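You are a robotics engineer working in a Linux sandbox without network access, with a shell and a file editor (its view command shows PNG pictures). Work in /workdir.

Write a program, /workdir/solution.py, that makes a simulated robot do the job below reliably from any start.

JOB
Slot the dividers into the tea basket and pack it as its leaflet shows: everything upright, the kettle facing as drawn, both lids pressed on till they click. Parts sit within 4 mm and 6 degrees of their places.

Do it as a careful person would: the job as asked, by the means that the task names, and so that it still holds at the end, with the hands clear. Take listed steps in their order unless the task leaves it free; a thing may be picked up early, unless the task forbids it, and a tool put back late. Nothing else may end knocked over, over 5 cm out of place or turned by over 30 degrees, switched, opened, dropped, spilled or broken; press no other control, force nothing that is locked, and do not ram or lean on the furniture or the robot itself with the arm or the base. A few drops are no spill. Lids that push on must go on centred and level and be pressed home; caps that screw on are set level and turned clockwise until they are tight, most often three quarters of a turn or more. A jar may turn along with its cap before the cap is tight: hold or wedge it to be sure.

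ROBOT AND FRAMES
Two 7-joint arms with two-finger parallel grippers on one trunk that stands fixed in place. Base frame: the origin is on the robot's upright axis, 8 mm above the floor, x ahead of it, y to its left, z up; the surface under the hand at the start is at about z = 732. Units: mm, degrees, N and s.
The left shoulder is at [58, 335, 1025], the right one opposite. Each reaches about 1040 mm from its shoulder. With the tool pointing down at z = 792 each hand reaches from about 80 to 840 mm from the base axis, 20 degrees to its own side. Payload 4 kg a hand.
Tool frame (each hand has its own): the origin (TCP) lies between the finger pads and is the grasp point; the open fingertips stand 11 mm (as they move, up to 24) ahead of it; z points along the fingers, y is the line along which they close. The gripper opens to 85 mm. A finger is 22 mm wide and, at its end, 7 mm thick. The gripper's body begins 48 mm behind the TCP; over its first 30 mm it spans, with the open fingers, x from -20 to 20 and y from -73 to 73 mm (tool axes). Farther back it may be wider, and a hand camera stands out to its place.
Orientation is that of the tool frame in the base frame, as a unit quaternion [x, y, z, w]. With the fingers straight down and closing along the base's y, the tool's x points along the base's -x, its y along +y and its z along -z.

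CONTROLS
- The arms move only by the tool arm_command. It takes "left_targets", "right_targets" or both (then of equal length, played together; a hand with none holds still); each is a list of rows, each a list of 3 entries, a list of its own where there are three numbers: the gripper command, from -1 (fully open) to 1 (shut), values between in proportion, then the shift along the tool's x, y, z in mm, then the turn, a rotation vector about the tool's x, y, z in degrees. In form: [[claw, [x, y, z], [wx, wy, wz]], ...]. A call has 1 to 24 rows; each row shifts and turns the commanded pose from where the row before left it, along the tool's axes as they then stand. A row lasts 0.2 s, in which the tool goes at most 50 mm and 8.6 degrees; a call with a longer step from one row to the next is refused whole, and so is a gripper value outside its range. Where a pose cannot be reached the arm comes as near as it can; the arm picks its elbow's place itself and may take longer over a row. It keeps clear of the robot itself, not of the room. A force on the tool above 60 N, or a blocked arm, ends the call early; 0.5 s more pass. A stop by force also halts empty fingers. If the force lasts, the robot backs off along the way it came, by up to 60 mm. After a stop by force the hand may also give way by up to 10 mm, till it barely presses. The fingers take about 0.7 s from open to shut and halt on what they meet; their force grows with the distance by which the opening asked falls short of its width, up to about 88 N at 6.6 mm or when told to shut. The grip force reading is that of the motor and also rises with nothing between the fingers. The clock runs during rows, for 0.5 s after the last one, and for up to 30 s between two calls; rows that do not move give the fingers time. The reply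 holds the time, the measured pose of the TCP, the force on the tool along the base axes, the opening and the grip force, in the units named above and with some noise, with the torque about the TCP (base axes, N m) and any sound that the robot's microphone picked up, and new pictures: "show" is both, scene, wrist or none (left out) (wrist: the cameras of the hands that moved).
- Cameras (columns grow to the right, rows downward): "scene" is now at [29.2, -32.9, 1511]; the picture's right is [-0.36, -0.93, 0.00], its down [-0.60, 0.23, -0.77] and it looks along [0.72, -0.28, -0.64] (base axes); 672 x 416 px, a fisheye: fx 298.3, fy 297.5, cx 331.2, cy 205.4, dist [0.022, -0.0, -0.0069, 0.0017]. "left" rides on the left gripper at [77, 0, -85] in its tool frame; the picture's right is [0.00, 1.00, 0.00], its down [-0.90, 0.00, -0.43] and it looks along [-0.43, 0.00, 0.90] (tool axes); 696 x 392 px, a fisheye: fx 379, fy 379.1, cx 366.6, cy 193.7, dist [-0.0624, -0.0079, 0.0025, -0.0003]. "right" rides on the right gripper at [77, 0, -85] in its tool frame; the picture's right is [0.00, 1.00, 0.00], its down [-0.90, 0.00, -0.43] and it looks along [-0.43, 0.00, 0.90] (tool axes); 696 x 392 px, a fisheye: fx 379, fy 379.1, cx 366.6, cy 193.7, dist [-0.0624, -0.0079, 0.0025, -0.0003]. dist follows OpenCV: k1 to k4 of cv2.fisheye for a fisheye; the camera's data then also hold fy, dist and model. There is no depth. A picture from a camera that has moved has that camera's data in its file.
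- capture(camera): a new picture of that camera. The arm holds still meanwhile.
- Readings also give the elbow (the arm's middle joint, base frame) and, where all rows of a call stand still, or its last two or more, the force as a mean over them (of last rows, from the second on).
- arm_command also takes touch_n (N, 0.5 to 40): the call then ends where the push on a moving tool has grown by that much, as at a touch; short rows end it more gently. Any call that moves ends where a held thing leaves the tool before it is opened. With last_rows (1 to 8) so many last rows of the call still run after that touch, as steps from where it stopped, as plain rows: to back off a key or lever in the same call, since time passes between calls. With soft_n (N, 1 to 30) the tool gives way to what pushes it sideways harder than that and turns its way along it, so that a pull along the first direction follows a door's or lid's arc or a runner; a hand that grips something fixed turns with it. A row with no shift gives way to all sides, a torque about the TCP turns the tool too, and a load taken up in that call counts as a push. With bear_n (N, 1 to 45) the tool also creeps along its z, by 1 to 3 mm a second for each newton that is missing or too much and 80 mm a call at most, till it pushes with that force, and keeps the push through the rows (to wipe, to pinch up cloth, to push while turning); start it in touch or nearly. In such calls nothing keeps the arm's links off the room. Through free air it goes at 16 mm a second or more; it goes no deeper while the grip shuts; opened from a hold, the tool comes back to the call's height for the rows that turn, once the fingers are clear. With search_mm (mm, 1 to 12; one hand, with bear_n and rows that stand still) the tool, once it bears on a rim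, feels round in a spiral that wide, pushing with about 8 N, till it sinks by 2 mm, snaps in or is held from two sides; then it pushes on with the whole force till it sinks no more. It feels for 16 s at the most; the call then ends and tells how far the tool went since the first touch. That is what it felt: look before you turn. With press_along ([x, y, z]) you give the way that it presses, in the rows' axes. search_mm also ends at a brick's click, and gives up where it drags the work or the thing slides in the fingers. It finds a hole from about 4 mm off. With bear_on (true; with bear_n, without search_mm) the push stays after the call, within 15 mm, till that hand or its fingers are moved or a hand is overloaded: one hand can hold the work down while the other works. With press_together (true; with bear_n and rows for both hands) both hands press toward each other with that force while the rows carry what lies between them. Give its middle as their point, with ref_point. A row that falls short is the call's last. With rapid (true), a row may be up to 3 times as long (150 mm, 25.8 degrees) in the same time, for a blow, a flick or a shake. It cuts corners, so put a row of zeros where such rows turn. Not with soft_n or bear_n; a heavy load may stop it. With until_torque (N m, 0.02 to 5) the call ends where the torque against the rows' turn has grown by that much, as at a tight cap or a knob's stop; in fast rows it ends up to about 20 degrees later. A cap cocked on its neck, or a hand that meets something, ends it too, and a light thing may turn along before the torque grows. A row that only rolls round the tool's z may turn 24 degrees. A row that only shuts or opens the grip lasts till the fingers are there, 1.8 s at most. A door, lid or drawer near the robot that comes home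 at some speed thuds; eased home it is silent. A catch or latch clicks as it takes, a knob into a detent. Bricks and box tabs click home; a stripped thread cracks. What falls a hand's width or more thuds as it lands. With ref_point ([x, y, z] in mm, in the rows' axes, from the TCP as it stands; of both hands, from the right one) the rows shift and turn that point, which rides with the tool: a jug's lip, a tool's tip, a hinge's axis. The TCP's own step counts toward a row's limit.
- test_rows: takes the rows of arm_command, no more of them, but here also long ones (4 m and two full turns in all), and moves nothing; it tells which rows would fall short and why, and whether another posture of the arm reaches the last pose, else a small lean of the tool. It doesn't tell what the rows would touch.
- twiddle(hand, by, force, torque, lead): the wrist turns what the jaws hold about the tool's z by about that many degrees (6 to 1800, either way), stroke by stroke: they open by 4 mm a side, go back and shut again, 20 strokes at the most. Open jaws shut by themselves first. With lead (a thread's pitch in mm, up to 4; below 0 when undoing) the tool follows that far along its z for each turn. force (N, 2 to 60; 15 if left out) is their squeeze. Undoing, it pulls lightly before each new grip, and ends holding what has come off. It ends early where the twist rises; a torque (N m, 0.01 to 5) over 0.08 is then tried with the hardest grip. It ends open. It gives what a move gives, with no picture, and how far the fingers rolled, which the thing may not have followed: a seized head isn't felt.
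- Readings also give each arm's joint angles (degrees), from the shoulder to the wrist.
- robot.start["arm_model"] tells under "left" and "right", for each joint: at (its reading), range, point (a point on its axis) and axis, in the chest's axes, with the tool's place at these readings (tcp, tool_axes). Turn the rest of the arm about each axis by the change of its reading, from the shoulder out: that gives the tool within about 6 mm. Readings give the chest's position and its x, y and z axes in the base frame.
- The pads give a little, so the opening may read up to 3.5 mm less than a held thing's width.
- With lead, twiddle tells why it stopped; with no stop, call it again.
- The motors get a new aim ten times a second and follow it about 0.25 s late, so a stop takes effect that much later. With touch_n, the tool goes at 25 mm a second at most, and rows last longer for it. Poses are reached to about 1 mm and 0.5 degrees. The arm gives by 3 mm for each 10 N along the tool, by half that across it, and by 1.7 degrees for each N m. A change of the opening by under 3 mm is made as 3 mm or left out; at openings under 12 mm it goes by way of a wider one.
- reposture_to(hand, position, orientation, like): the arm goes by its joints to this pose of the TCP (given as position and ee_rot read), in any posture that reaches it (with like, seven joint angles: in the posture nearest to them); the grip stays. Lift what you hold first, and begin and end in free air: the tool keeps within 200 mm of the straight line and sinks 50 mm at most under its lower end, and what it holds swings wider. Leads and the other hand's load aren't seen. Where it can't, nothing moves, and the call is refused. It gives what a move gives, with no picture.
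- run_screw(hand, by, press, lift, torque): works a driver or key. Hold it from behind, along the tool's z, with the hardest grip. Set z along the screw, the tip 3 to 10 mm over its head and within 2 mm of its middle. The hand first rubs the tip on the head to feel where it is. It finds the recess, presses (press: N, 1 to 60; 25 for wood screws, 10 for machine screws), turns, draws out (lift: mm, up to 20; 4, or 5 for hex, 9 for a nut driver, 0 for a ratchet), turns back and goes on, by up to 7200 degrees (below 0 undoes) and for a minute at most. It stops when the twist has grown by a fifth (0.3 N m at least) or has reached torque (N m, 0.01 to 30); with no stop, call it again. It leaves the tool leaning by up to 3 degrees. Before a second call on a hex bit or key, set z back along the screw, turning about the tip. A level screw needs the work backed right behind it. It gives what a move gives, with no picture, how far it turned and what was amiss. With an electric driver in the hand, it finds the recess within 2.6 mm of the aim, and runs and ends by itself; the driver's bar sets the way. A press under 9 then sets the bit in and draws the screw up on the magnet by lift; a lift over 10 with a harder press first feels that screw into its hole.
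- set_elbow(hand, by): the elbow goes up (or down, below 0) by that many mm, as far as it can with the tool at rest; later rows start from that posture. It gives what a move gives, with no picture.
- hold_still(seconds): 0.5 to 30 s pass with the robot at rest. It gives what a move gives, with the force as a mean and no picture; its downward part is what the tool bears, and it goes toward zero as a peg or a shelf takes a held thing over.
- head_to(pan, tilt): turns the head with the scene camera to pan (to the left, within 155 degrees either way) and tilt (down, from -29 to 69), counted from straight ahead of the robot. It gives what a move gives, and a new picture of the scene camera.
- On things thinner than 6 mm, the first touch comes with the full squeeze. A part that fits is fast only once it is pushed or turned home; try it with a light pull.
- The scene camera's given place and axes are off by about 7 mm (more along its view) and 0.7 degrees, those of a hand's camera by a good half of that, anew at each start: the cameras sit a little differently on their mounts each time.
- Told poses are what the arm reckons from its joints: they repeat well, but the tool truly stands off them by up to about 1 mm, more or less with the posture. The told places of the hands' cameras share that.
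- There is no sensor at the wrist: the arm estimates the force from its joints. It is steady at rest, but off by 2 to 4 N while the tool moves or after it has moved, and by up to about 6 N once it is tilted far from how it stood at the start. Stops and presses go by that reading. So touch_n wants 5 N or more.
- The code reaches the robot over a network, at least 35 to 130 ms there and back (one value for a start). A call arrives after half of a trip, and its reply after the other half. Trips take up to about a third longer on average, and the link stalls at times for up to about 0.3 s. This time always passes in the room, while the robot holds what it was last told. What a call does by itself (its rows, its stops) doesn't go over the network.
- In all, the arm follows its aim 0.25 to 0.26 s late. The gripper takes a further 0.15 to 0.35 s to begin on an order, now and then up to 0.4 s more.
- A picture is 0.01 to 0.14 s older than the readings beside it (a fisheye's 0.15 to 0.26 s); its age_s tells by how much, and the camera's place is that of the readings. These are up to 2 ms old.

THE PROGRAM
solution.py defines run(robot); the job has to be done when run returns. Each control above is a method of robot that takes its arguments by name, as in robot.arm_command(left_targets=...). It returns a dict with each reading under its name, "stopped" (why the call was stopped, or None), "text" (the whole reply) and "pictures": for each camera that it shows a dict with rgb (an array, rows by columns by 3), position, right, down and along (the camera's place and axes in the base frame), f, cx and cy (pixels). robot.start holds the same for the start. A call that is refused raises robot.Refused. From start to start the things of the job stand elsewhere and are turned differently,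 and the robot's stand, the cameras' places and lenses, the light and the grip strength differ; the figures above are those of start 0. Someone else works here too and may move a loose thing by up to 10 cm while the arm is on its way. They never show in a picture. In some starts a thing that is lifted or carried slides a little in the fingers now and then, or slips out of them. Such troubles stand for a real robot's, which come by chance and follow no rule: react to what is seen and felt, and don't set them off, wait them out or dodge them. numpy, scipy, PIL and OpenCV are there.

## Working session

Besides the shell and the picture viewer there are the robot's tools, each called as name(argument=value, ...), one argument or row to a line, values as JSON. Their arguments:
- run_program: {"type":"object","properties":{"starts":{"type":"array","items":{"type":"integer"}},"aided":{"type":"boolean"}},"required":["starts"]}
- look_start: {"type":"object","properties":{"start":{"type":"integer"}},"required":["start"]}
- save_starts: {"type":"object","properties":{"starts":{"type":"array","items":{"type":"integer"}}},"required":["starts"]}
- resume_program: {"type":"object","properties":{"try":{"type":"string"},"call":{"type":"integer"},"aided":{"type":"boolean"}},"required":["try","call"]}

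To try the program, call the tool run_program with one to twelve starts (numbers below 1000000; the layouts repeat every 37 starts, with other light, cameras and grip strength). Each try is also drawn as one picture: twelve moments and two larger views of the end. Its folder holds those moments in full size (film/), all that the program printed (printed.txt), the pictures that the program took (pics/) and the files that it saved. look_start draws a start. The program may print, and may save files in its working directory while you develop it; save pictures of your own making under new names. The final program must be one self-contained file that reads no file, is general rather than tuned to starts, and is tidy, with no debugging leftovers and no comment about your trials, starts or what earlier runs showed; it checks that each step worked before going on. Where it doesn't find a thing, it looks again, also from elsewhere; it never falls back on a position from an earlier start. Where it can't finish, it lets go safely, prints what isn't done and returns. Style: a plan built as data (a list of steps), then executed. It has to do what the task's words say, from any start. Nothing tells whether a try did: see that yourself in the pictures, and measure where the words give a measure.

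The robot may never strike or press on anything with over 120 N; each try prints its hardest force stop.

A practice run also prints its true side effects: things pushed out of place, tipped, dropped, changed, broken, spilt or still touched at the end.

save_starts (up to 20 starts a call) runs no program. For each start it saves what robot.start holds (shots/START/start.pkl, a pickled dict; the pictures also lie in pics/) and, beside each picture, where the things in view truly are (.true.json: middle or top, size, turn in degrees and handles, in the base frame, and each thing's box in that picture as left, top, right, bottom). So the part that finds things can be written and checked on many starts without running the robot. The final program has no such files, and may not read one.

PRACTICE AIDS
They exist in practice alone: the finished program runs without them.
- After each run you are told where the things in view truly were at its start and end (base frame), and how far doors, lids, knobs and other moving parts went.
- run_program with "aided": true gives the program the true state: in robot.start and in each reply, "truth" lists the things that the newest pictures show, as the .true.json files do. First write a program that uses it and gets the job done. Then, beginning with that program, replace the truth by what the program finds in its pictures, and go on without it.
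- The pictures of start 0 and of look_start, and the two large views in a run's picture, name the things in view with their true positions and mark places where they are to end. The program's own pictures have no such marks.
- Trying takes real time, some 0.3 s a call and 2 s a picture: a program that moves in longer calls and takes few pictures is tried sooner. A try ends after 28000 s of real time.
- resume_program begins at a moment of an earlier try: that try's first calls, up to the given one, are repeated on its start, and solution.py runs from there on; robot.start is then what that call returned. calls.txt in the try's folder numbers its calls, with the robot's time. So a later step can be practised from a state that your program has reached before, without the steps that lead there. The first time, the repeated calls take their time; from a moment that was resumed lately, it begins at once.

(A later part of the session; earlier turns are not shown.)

```bash
cd /workdir/dev; ls; wc -l src/*; cat all.sh; cat build.sh
```

```text
all.sh
all0.txt
all1.txt
all5.txt
all6.txt
build.sh
bundle.pkl
bundle.py
cal7.pkl
chk.py
dbg.py
dr.py
e1.py
e2.py
e3.py
e4.py
e5.py
e6.py
e7.py
e8.py
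e9.py
ev.py
ev2.py
ev3.pkl
ev3.py
ev4.pkl
ev4.py
ev5.py
ev6.py
ev7.py
joint.py
kin0.py
kin1.py
lib0.py
lk.py
m.py
mont.py
o1.txt
o2.txt
old
pv.py
rect.py
sim.py
sl.py
src
sub.py
summ.py
summ.txt
t.py
t1.py
t10.py
t11.py
t12.py
t2.py
t3.py
t4.py
t5.py
t6.py
t7.py
t8.py
t9.py
t_arm.py
t_cal.py
t_cal2.py
t_rect.py
t_shapes.py
tg.py
trk.py
x_drop.py
x_e1.py
x_geo.py
x_grip.py
x_log.py
x_phys.py
x_run.py
x_survey.py
    26 src/00_head.py
    67 src/10_geom.py
   162 src/20_shape.py
   236 src/25_parts.py
   266 src/30_vision.py
    98 src/40_arm.py
   102 src/42_room.py
   284 src/45_hand.py
   187 src/48_find.py
   189 src/50_survey.py
   172 src/60_choose.py
   324 src/70_pack.py
  2113 total
#!/bin/bash
export OMP_NUM_THREADS=1 OPENBLAS_NUM_THREADS=1
python sim.py "$@" 0 1 2 3 4 5 6 7 8 9 10 11 12 13 14 15 16 17 55 > o1.txt 2>&1 &
python sim.py "$@" $(seq 19 36) > o2.txt 2>&1; wait; cat o1.txt o2.txt | cut -c1-230
#!/bin/bash
cd /workdir/dev; cat src/*.py "$@" > ../solution.py; python -m py_compile ../solution.py && wc -l ../solution.py
```

```bash
cd /workdir/dev; (time ./all.sh > all0.txt 2>&1) 2> all0.time &
cd /workdir/dev; cat src/60_choose.py src/70_pack.py
```

```text
# ---------------------------------------------------------------- choosing grasps

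# A move ends on a carrier, or in the other hand's move that takes the part over, or else on the board.
Move = namedtuple("Move", "cost hand part grasp goal carrier takeover", defaults=[None, None])

RELEASE = 8
AWKWARD, TOO_HARD = 9, 45


def opening(width, play):
    return round(min(max(width + play, 15), 85))


def tightness(room, part, tool, width, play=RELEASE):
    """How closely the gripper passes other things on its way in and out; infinite where it would touch."""
    backs = np.linspace(0, HOVER, 4)
    points = np.vstack([swept([tool @ shift(z=-back) for back in backs], gripper(opening(width, play)).cloud),
                        swept([shift(z=back) @ tool for back in backs], gripper(round(width)).cloud)])
    gaps = room.gaps(points, [part])
    rolls_aside = [other.kind.symmetry == ROUND and other.fallen for other in room.parts]
    gaps = np.where(rolls_aside, np.maximum(gaps, 2.5 + gaps / 6), gaps)
    return np.sum(6 / gaps - 6 / FAR) if gaps.min() > 1.2 else np.inf


def efforts(room, part, tool, width, rise=85):
    """What it costs each hand to take or leave a part with the tool at this pose, and to hold it so far above."""
    lean = 180 - tilt(tool)
    cost = (lean / 35) ** 2 + tightness(room, part, tool, width) if lean < 67 else np.inf
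    if cost == np.inf:
        return [cost] * len(room.hands)
    poses = (shift(z=rise) @ tool, tool, tool @ shift(z=-HOVER))
    return [cost + hand.strain(*poses) + max(-hand.side * tool[1, 3] - 60, 0) / 30
            + 4 * sum(max(difference(tool, setback)) < 25 for setback in hand.setbacks)
            if hand.load in (None, part) else np.inf for hand in room.hands]


def best_move(room, part, holds, goals):
    """The easiest way to bring a part to one of the goals in one grasp, or None."""
    best, limit, turns = None, TOO_HARD, alike(part.kind)
    ends = [goal @ spin for goal in goals for spin in turns]
    for hold in sorted(holds, key=lambda hold: hold.cost):
        if hold.cost >= limit or not ends:
            break
        takes = np.array([efforts(room, part, part.pose @ spin @ hold.pose, hold.width, HOVER) for spin in turns])
        if hold.cost + takes.min() >= limit:
            continue
        leaves = np.array([efforts(room, part, end @ hold.pose, hold.width) for end in ends])
        twists = np.array([[difference(part.pose @ spin, end)[1] for end in ends] for spin in turns])
        costs = hold.cost + takes[:, None] + leaves + twists[..., None] / 300
        i, j, k = np.unravel_index(costs.argmin(), costs.shape)
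        if costs[i, j, k] < limit:
            limit = costs[i, j, k]
            best = Move(limit, room.hands[k], part, hold._replace(pose=turns[i] @ hold.pose), ends[j] @ inv(turns[i]))
    return best


def best_landing(room, hand, goals):
    """The easiest way to bring a hand's load to one of the goals, or None."""
    part = hand.load
    moves = [Move(efforts(room, part, end @ inv(part.local), hand.grasp.width)[room.hands.index(hand)]
                  + difference(part.pose, end)[1] / 300, hand, part, hand.grasp, end)
             for end in (goal @ spin for goal in goals for spin in alike(part.kind))]
    return min((move for move in moves if move.cost < TOO_HARD), key=lambda move: move.cost, default=None)


def offerings(side, give, take):
    """Poses of a part in which the hand on this side can hold it by one grasp while the other one takes it."""
    giving, taking = give.pose[:3, 2], take.pose[:3, 2]
    taker = apply(inv(give.pose) @ take.pose, gripper(opening(take.width, 20)).cloud)
    apart = difference(give.pose @ shift(z=-100), take.pose @ shift(z=-100))[0]
    if abs(giving @ taking) > 0.75 or apart < 185 or gripper(opening(give.width, RELEASE)).distance(taker).min() < 15:
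        return []
    attitude, left, up = np.eye(4), side * unit(taking - giving), -unit(giving + taking)
    attitude[:3, :3] = np.cross(left, up), left, up
    return [shift(x, 0, 960) @ attitude @ shift(*-(give.pose + take.pose)[:3, 3] / 2) for x in (480, 560)]


def best_handover(room, part, goals):
    """A move that passes a divider to the other hand, which takes it for a goal or else by its edges; or None."""
    def spun(holds):
        return [hold._replace(pose=spin @ hold.pose) for hold in holds for spin in alike(part.kind)]

    if part.carrier in room.hands:
        lifts = [(0, part.carrier, part.carrier.grasp)]
    else:
        lifts = [(cost + hold.cost, hand, hold) for hold in spun(part.kind.side_grasps) for cost, hand
                 in zip(efforts(room, part, part.pose @ hold.pose, hold.width, HOVER), room.hands)]
    landings = [(cost + hold.cost, hand, hold) for hold in spun(part.kind.top_grasps) for goal in goals
                for cost, hand in zip(efforts(room, part, goal @ hold.pose, hold.width), room.hands)]
    landings += [(AWKWARD + min(cost for cost, lander, _ in landings if lander is not hand), hand, hold)
                 for hold in spun(part.kind.side_grasps) if hold.sink for hand in room.hands]
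    best, limit = None, 1.5 * TOO_HARD
    for (lifting, giver, give), (landing, taker, take) in itertools.product(lifts, landings):
        for pose in offerings(giver.side, give, take) if giver is not taker and lifting + landing < limit else ():
            cost = lifting + landing + giver.strain(pose @ give.pose) + taker.strain(pose @ take.pose)
            if cost < limit:
                best, limit = Move(cost, giver, part, give, pose, takeover=Move(0, taker, part, take, pose)), cost
    return best


def best_touch(room, part, x, gap):
    """The hand and the tool's pose that most easily set the fingertips on a part's top, x from its middle."""
    point = (x, 0, part.shape.corners[:, 2].max() + 10)
    tools = [part.pose @ hold.pose for hold in grasps([point], gap, range(0, 360, 45))]
    costs = np.array([efforts(room, part, tool, gap, 0) for tool in tools])
    if costs.min() > TOO_HARD:
        raise Trouble(f"the top of the {part.kind.name} is out of reach")
    i, k = np.unravel_index(costs.argmin(), costs.shape)
    return room.hands[k], tools[i]


def free_spots(room, part, count=4):
    """Places on the board with much room about them, the ones near the part preferred."""
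    board = room.one(BOARD).pose
    others = np.vstack([apply(other.pose, other.shape.cloud[::3]) for other in room.screening(part)])[:, :2]
    spots = [board @ shift(x, y) for x in range(-380, 381, 20) for y in range(-120, 121, 20)]
    spaces = np.array([np.linalg.norm(others - spot[:2, 3], axis=1).min() for spot in spots])
    merits = np.minimum(spaces, 110) - np.array([difference(spot, part.pose)[0] for spot in spots]) / 10
    chosen = []
    for i in np.argsort(-merits):
        if spaces[i] > 45 and len(chosen) < count and all(difference(spots[i], spot)[0] > 70 for spot in chosen):
            chosen.append(spots[i])
    return chosen


def has_room(room, part, pose):
    return room.gaps(apply(pose, part.shape.cloud), [part, *room.of(*SUPPORTS)]).min() > 12


def stands(room, part):
    """Poses in which a part can stand on a free spot."""
    poses = [spot @ yaw for spot in free_spots(room, part) for yaw in yaws(part.kind.symmetry)[::2]]
    return [pose for pose in poses if has_room(room, part, pose)]


def beds(room, part):
    """Poses in which a part can lie on a free spot, first those where a slanting hand takes it most easily."""
    def effort(bed):
        tools = [bed @ shift(z=40) @ turn(y=225) @ turn(z=roll) for roll in (0, 180)]
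        return min(min(efforts(room, part, tool, 55, HOVER)) for tool in tools)

    easy = sorted((spot @ yaw for spot in free_spots(room, part) for yaw in yaws(1)[::2] if part.kind.rests), key=effort)
    poses = [laid(part.shape, bed @ turn(z=-np.degrees(np.arctan2(rest[1, 2], rest[0, 2]))) @ rest, bed[:3, 3])
             for bed in easy[:12] for rest in part.kind.rests]
    return [pose for pose in poses if has_room(room, part, pose)]


def cheapest(room, parts, goals):
    """The easiest way to bring one of the parts, held or not, to one of the goals; or None."""
    moves = [best_landing(room, part.carrier, goals) if part.carrier in room.hands
             else best_move(room, part, part.kind.side_grasps if part.fallen else part.kind.top_grasps, goals)
             for part in parts]
    return min(filter(None, moves), key=lambda move: move.cost, default=None)


def standing_up(room, part):
    """The easiest way to stand a part on a free spot, or a divider where it came from; or None."""
    return cheapest(room, [part], [part.origin] if part.kind in DIVIDERS else stands(room, part))


def preparing(room, part, poses, sequel):
    """A move of a part to one of the poses after which sequel() gives an easy move; or None."""
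    best, least = None, np.inf
    for pose in poses:
        move = cheapest(room, [part], [pose]) if least > 1.2 * AWKWARD else None
        with part.supposed_at(pose):
            then = move and sequel()
        if then and move.cost + then.cost < least:
            best, least = move, move.cost + then.cost
    return best


# ---------------------------------------------------------------- packing

ATTEMPTS = 10
NEAT, TOLERATED, NEAR = (2.4, 3.5), (4, 6), (16, 35)
FEELERS = [(0, 0), (0, 0), (2, 0), (-2, 0), (0, 2), (0, -2), (4, 0), (-4, 0)]


def within(part, goal, tolerance):
    """Whether a part is at a place, to within so many mm and degrees."""
    local, period = inv(goal) @ part.pose, 360 / part.kind.symmetry
    twist = 0 if part.kind.symmetry == ROUND else abs((heading(local) + period / 2) % period - period / 2)
    off = np.linalg.norm(apply(local, part.shape.middle) - part.shape.middle)
    return off < tolerance[0] and max(tilt(local), twist) < tolerance[1]


class Packer:
    """Carries out the steps of the plan, checks each and mends what goes wrong."""

    def __init__(self, robot):
        self.room = Room()
        self.hands = [Hand(robot, name, self.room) for name in ("left", "right")]
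        self.surveyor = Surveyor(robot, self.room)
        self.focus = None

    def work(self, plan):
        """Do the steps in their order, look the result over, and redo what is amiss."""
        self.persist(lambda attempt: self.surveyor.ready, self.surveyor.get_bearings)
        for _ in range(3):
            for step in plan:
                self.persist(lambda attempt: self.done(step, NEAT if attempt < 3 else TOLERATED),
                             lambda: self.advance(step))
            self.surveyor.look_again(middle(self.room.one(BASKET)))
            if not self.undone(plan):
                return

    def persist(self, finished, action):
        """Repeat an action till it has had its effect, taking stock after each mishap."""
        trouble, shaken = Trouble("a part keeps ending up out of place"), False
        for attempt in range(ATTEMPTS):
            try:
                if shaken:
                    self.recover()
                    shaken = False
                if finished(attempt):
                    return
                action()
            except Trouble as mishap:
                trouble, shaken = mishap, True
        if shaken or not finished(ATTEMPTS):
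            raise trouble

    def goal(self, step):
        return self.room.one(step.on).pose @ step.place

    def occupant(self, step, tolerance=NEAR):
        parts = [part for part in self.room.of(step.kind) if part.carrier not in self.hands and self.room.of(step.on)]
        return next((part for part in parts if within(part, self.goal(step), tolerance)), None)

    def done(self, step, tolerance):
        """Whether the step's part is in its place, or has become one with its lid or its vessel."""
        return not self.room.expected[step.kind] or not step.makes and self.occupant(step, tolerance) is not None

    def undone(self, plan):
        return [step for step in plan if not self.done(step, TOLERATED)]

    def advance(self, step):
        """Move a part to the step's place, or else nearer to that, or else a thing that is in its way."""
        placed = [self.occupant(other) for other in PLAN[:PLAN.index(step)]]
        parts = [part for part in self.room.of(step.kind) if part not in placed]
        parts = [part for part in parts if part.carrier in self.hands or part is self.occupant(step)] or parts
        if not parts:
            self.focus = None
            raise Trouble(f"the {step.kind.name} is not to be found")
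        self.focus = middle(parts[0])
        move = self.next_move(step, parts) or self.clearing(step, parts)
        if move is None:
            raise Trouble(f"there is no way to move the {step.kind.name}")
        carrier = move.carrier or self.room.one(BOARD)
        place = inv(carrier.pose) @ move.goal
        with move.hand.noting_setbacks():
            self.pick(move)
            if move.takeover:
                self.hand_over(move.hand, move.takeover)
            elif step.makes and move.carrier:
                self.press_on(move.hand, step, place)
            else:
                self.put(move.hand, carrier, place)

    def next_move(self, step, parts):
        return self.placing(step, parts) or next(filter(None, (self.detour(step, part) for part in parts)), None)

    def vacancies(self, kind):
        return [self.goal(step) for step in PLAN if step.kind is kind and not self.occupant(step)]

    def placing(self, step, parts):
        """The easiest move of one of the parts to the step's place, or else to a like one; or None."""
        room, carrier = self.room, self.room.one(step.on)
        parts = [part for part in parts if part.carrier in self.hands or not part.fallen]
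        move = cheapest(room, parts, [self.goal(step)])
        if move is None or move.cost > 1.5 * AWKWARD:
            outside = [part for part in parts if part.carrier is not carrier]
            move = cheapest(room, outside, self.vacancies(step.kind)) or move
        return move and move._replace(carrier=carrier)

    def detour(self, step, part):
        """A move after which a part is easier to take: in the other hand, upright, or lying on a free spot; or None."""
        room, held = self.room, part.carrier in self.hands
        if part.kind in DIVIDERS:
            goals = self.vacancies(step.kind) or [self.goal(step)]
            return best_handover(room, part, goals) if held or tilt(part.pose) > 5 else None
        if not (held or part.fallen):
            return preparing(room, part, stands(room, part), lambda: self.placing(step, [part]))
        move = standing_up(room, part)
        if move is None or move.cost > AWKWARD and part.carrier is None:
            move = preparing(room, part, beds(room, part), lambda: standing_up(room, part)) or move
        return move

    def clearing(self, step, parts):
        """A move that takes away a loose thing that props up one of the parts, or is in the step's way; or None."""
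        def distance(other):
            return min(np.linalg.norm(middle(other) - point) for point in (self.goal(step)[:3, 3], *map(middle, parts)))

        room = self.room
        loose = [other for other in room.of(*PACKED) if other.carrier in (None, room.one(BOARD))
                 and other not in parts and other.kind not in DIVIDERS and distance(other) < 220]
        for other in sorted(loose, key=distance):
            with other.supposed_at(shift(z=-1000)):
                helps = self.next_move(step, parts)
            poses = (beds if other.fallen else stands)(room, other)
            move = helps and preparing(room, other, poses, lambda: self.next_move(step, parts))
            if not move and any(part.fallen and distances(part, other).min() < 4 for part in parts):
                move = cheapest(room, [other], poses)
            if move:
                return move
        return None

    def hand_over(self, hand, takeover):
        hand.go(takeover.goal @ inv(hand.load.local))
        hand.stay()
        self.grip(takeover)
        hand.other.stay()
        hand.withdraw()
        hand.park()
        hand.other.park()
        if not takeover.grasp.sink:
            self.inspect(hand.other)

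    def inspect(self, hand):
        """Show a load's side to the other hand's camera, to see how it sits in the fingers."""
        eye = (hand.other.lookout @ CAMERA)[:3, 3]
        sight = unit(middle(self.room.one(BASKET)) + [0, 0, 140] - eye)
        tools = [shift(*eye + distance * sight) @ turn(z=np.degrees(np.arctan2(sight[1], sight[0])) + yaw) @ DOWN
                 for distance in (350, 400) for yaw in (90, -90)]
        tools = [tool for tool in tools if hand.strain(tool) < AWKWARD
                 and self.room.gaps(apply(tool, hand.cloud()), [hand.load]).min() > 20]
        if tools:
            hand.go(min(tools, key=lambda tool: hand.strain(tool) + difference(hand.pose, tool)[1] / 90))
            refit_load(hand, hand.look(), self.room)

    def confirm(self, part, view):
        if not refit(part, [view], self.room):
            self.focus = middle(part)
            raise Trouble(f"the {part.kind.name} is not where it was")

    def pick(self, move):
        if not move.hand.load:
            self.grip(move)
            if move.hand.slide(shift(z=HOVER) @ move.hand.pose) or not move.hand.grips:
                raise Trouble(f"the {move.part.kind.name} did not come up")

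    def grip(self, move):
        room, hand, part, grasp = self.room, move.hand, move.part, move.grasp
        self.focus, hand.aim = middle(part), part.pose @ grasp.pose
        hand.set_gap(85)
        hand.go(part.pose @ grasp.pose @ shift(z=-HOVER))
        self.confirm(part, hand.look())
        tool = part.pose @ grasp.pose
        play = min((20, 14, RELEASE), key=lambda play: tightness(room, part, tool, grasp.width, play) + 20 / play)
        hand.set_gap(opening(grasp.width, play))
        hand.settle(tool @ shift(z=-HOVER))
        stopped = hand.slide(tool, touch=8)
        if stopped and difference(hand.pose, tool)[0] > 3:
            raise Trouble(f"something is in the way at the {part.kind.name}")
        if not stopped:
            hand.settle(tool)
        if fit(part, [hand.look()], LEVEL, room.screening(part))[0] < GONE * part.kind.clarity:
            raise Trouble(f"the {part.kind.name} is not between the fingers")
        if grasp.sink:
            hand.slide(tool @ shift(z=grasp.sink), touch=6)
            hand.slide(hand.pose @ shift(z=fingertip(hand.gap) - fingertip(grasp.width) + 0.5))
            grasp = grasp._replace(pose=grasp.pose @ shift(z=(inv(tool) @ hand.pose)[2, 3]))
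        hand.close_on(part.kind, grasp.width)
        if not hand.grips:
            raise Trouble(f"the fingers missed the {part.kind.name}")
        hand.grasp = grasp
        part.set(hand.pose @ inv(grasp.pose), hand)

    def put(self, hand, carrier, place):
        part = hand.load
        short = self.lower(hand, carrier, place, 12)
        part.set(carrier.pose @ place, carrier)
        hand.set_gap(opening(hand.grasp.width, RELEASE))
        if part.kind in DIVIDERS and carrier.kind is BASKET and short > 3:
            for end in (1, -1, 1):
                hand.back_out()
                hand, short = self.touch(part, end * (part.shape.corners[:, 0].max() - 30), 0, 15)
            if short > 3:
                raise Impasse(f"the {part.kind.name} is jammed")
        self.stand_back(hand, part)

    def press_on(self, hand, step, place):
        """Set a lid on its vessel and press it till it clicks: as it is held, or else with the fingertips on top."""
        lid, vessel, width, hand.clicked = hand.load, self.room.one(step.on), hand.grasp.width, False
        self.lower(hand, vessel, place, 5.5)
        hand.press()
        lid.set(vessel.pose @ place, vessel)
        hand.set_gap(opening(width, RELEASE))
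        if not hand.clicked:
            self.stand_back(hand, lid)
        if not hand.clicked and within(lid, vessel.pose @ place, TOLERATED):
            hand, _ = self.touch(lid, 0, max(width - 28, 0), 6)
            hand.press()
        if not hand.clicked:
            raise Trouble(f"the {lid.kind.name} does not click")
        self.stand_back(hand, self.room.join(step))

    def touch(self, part, x, gap, force):
        """Set fingertips on a part's top, x from its middle; returns the hand and how far short it stopped."""
        hand, tool = best_touch(self.room, part, x, gap)
        hand.clicked = False
        hand.go(tool @ shift(z=-HOVER))
        hand.set_gap(gap)
        hand.slide(shift(z=-1.5) @ tool, touch=force)
        return hand, (hand.pose - tool)[2, 3]

    def stand_back(self, hand, part):
        """Leave a part, and see where it has come to rest."""
        hand.back_out()
        view = hand.look()
        if part.carrier is not self.room.one(BOARD):
            self.confirm(self.room.one(BASKET), view)
        self.confirm(part, view)

    def lower(self, hand, carrier, place, allowance):
        """Bring the load down, feeling about if it catches farther short of its place than is allowed.

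        A divider that takes the basket up with it is set back as it was. Returns how far short the load is.
        """
        room, part, basket = self.room, hand.load, self.room.one(BASKET)

        def tool():
            return carrier.pose @ place @ inv(part.local)

        def check():
            view = hand.look()
            if not hand.grips:
                raise Trouble(f"the {part.kind.name} has slipped out")
            if carrier.kind is not BOARD:
                self.confirm(basket, view)
            return view

        self.focus, hand.aim = (carrier.pose @ place)[:3, 3], tool()
        rise = next((rise for rise in range(30, 200, 10)
                     if room.gaps(apply(shift(z=rise) @ tool(), hand.cloud()), [part]).min() > 12), 200)
        for tries, offset in enumerate(FEELERS):
            if tries == 1 and part.kind in DIVIDERS:
                self.inspect(hand)
            if tries < 2:
                hand.go(shift(z=rise) @ tool())
            refit_load(hand, check(), room)
            aim = shift(*(carrier.pose @ place)[:3, :2] @ offset) @ tool()
            hand.settle(shift(z=rise) @ aim)
            if not hand.slide(shift(z=4) @ aim, touch=8):
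                hand.settle(shift(z=4) @ aim)
                hand.slide(shift(z=-1.5) @ aim, touch=6)
            view, short = check(), (hand.pose - aim)[2, 3]
            if short < allowance:
                return short
            refit_load(hand, view, room)
            hand.slide(shift(z=short) @ tool(), touch=8)
            hand.slide(shift(z=rise) @ tool())
            if part.kind in DIVIDERS and carrier is basket and not refit(basket, [hand.look()], room):
                hand.slide(shift(z=short) @ tool(), touch=8)
                return short
        raise Trouble(f"the {part.kind.name} does not go into its place")

    def recover(self):
        """Draw the hands back after a mishap, and find out how things stand."""
        for hand in sorted(self.hands, key=lambda hand: bool(hand.load)):
            hand.rest()
            if hand.load and not hand.grips:
                self.focus = at_height(hand.pose, self.room.one(BOARD).pose[2, 3] + 30)[:3, 3]
                self.room.parts.remove(hand.load)
            hand.withdraw()
            hand.parked &= not hand.load
        if self.surveyor.ready and self.focus is not None:
            self.surveyor.look_again(self.focus)
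        elif self.surveyor.ready:
            self.surveyor.search_everywhere()

    def let_go(self):
        """Set down what is still held, and take the hands away."""
        for hand in self.hands:
            with contextlib.suppress(Trouble):
                move = hand.load and standing_up(self.room, hand.load)
                if move:
                    self.put(hand, self.room.one(BOARD), inv(self.room.one(BOARD).pose) @ move.goal)
            with contextlib.suppress(Trouble):
                if hand.load:
                    hand.slide(at_height(hand.pose, self.room.one(BOARD).pose[2, 3]), touch=8)
                    hand.load.set(hand.load.pose)
                hand.withdraw()
                hand.park()


def run(robot):
    packer = Packer(robot)
    try:
        packer.work(PLAN)
    except (Trouble, Impasse) as trouble:
        print(f"Stopped: {trouble}.")
    packer.let_go()
    undone = [step.kind.name for step in packer.undone(PLAN)]
    print("Not done: " + ", ".join(undone) + "." if undone else "The basket is packed.")
```

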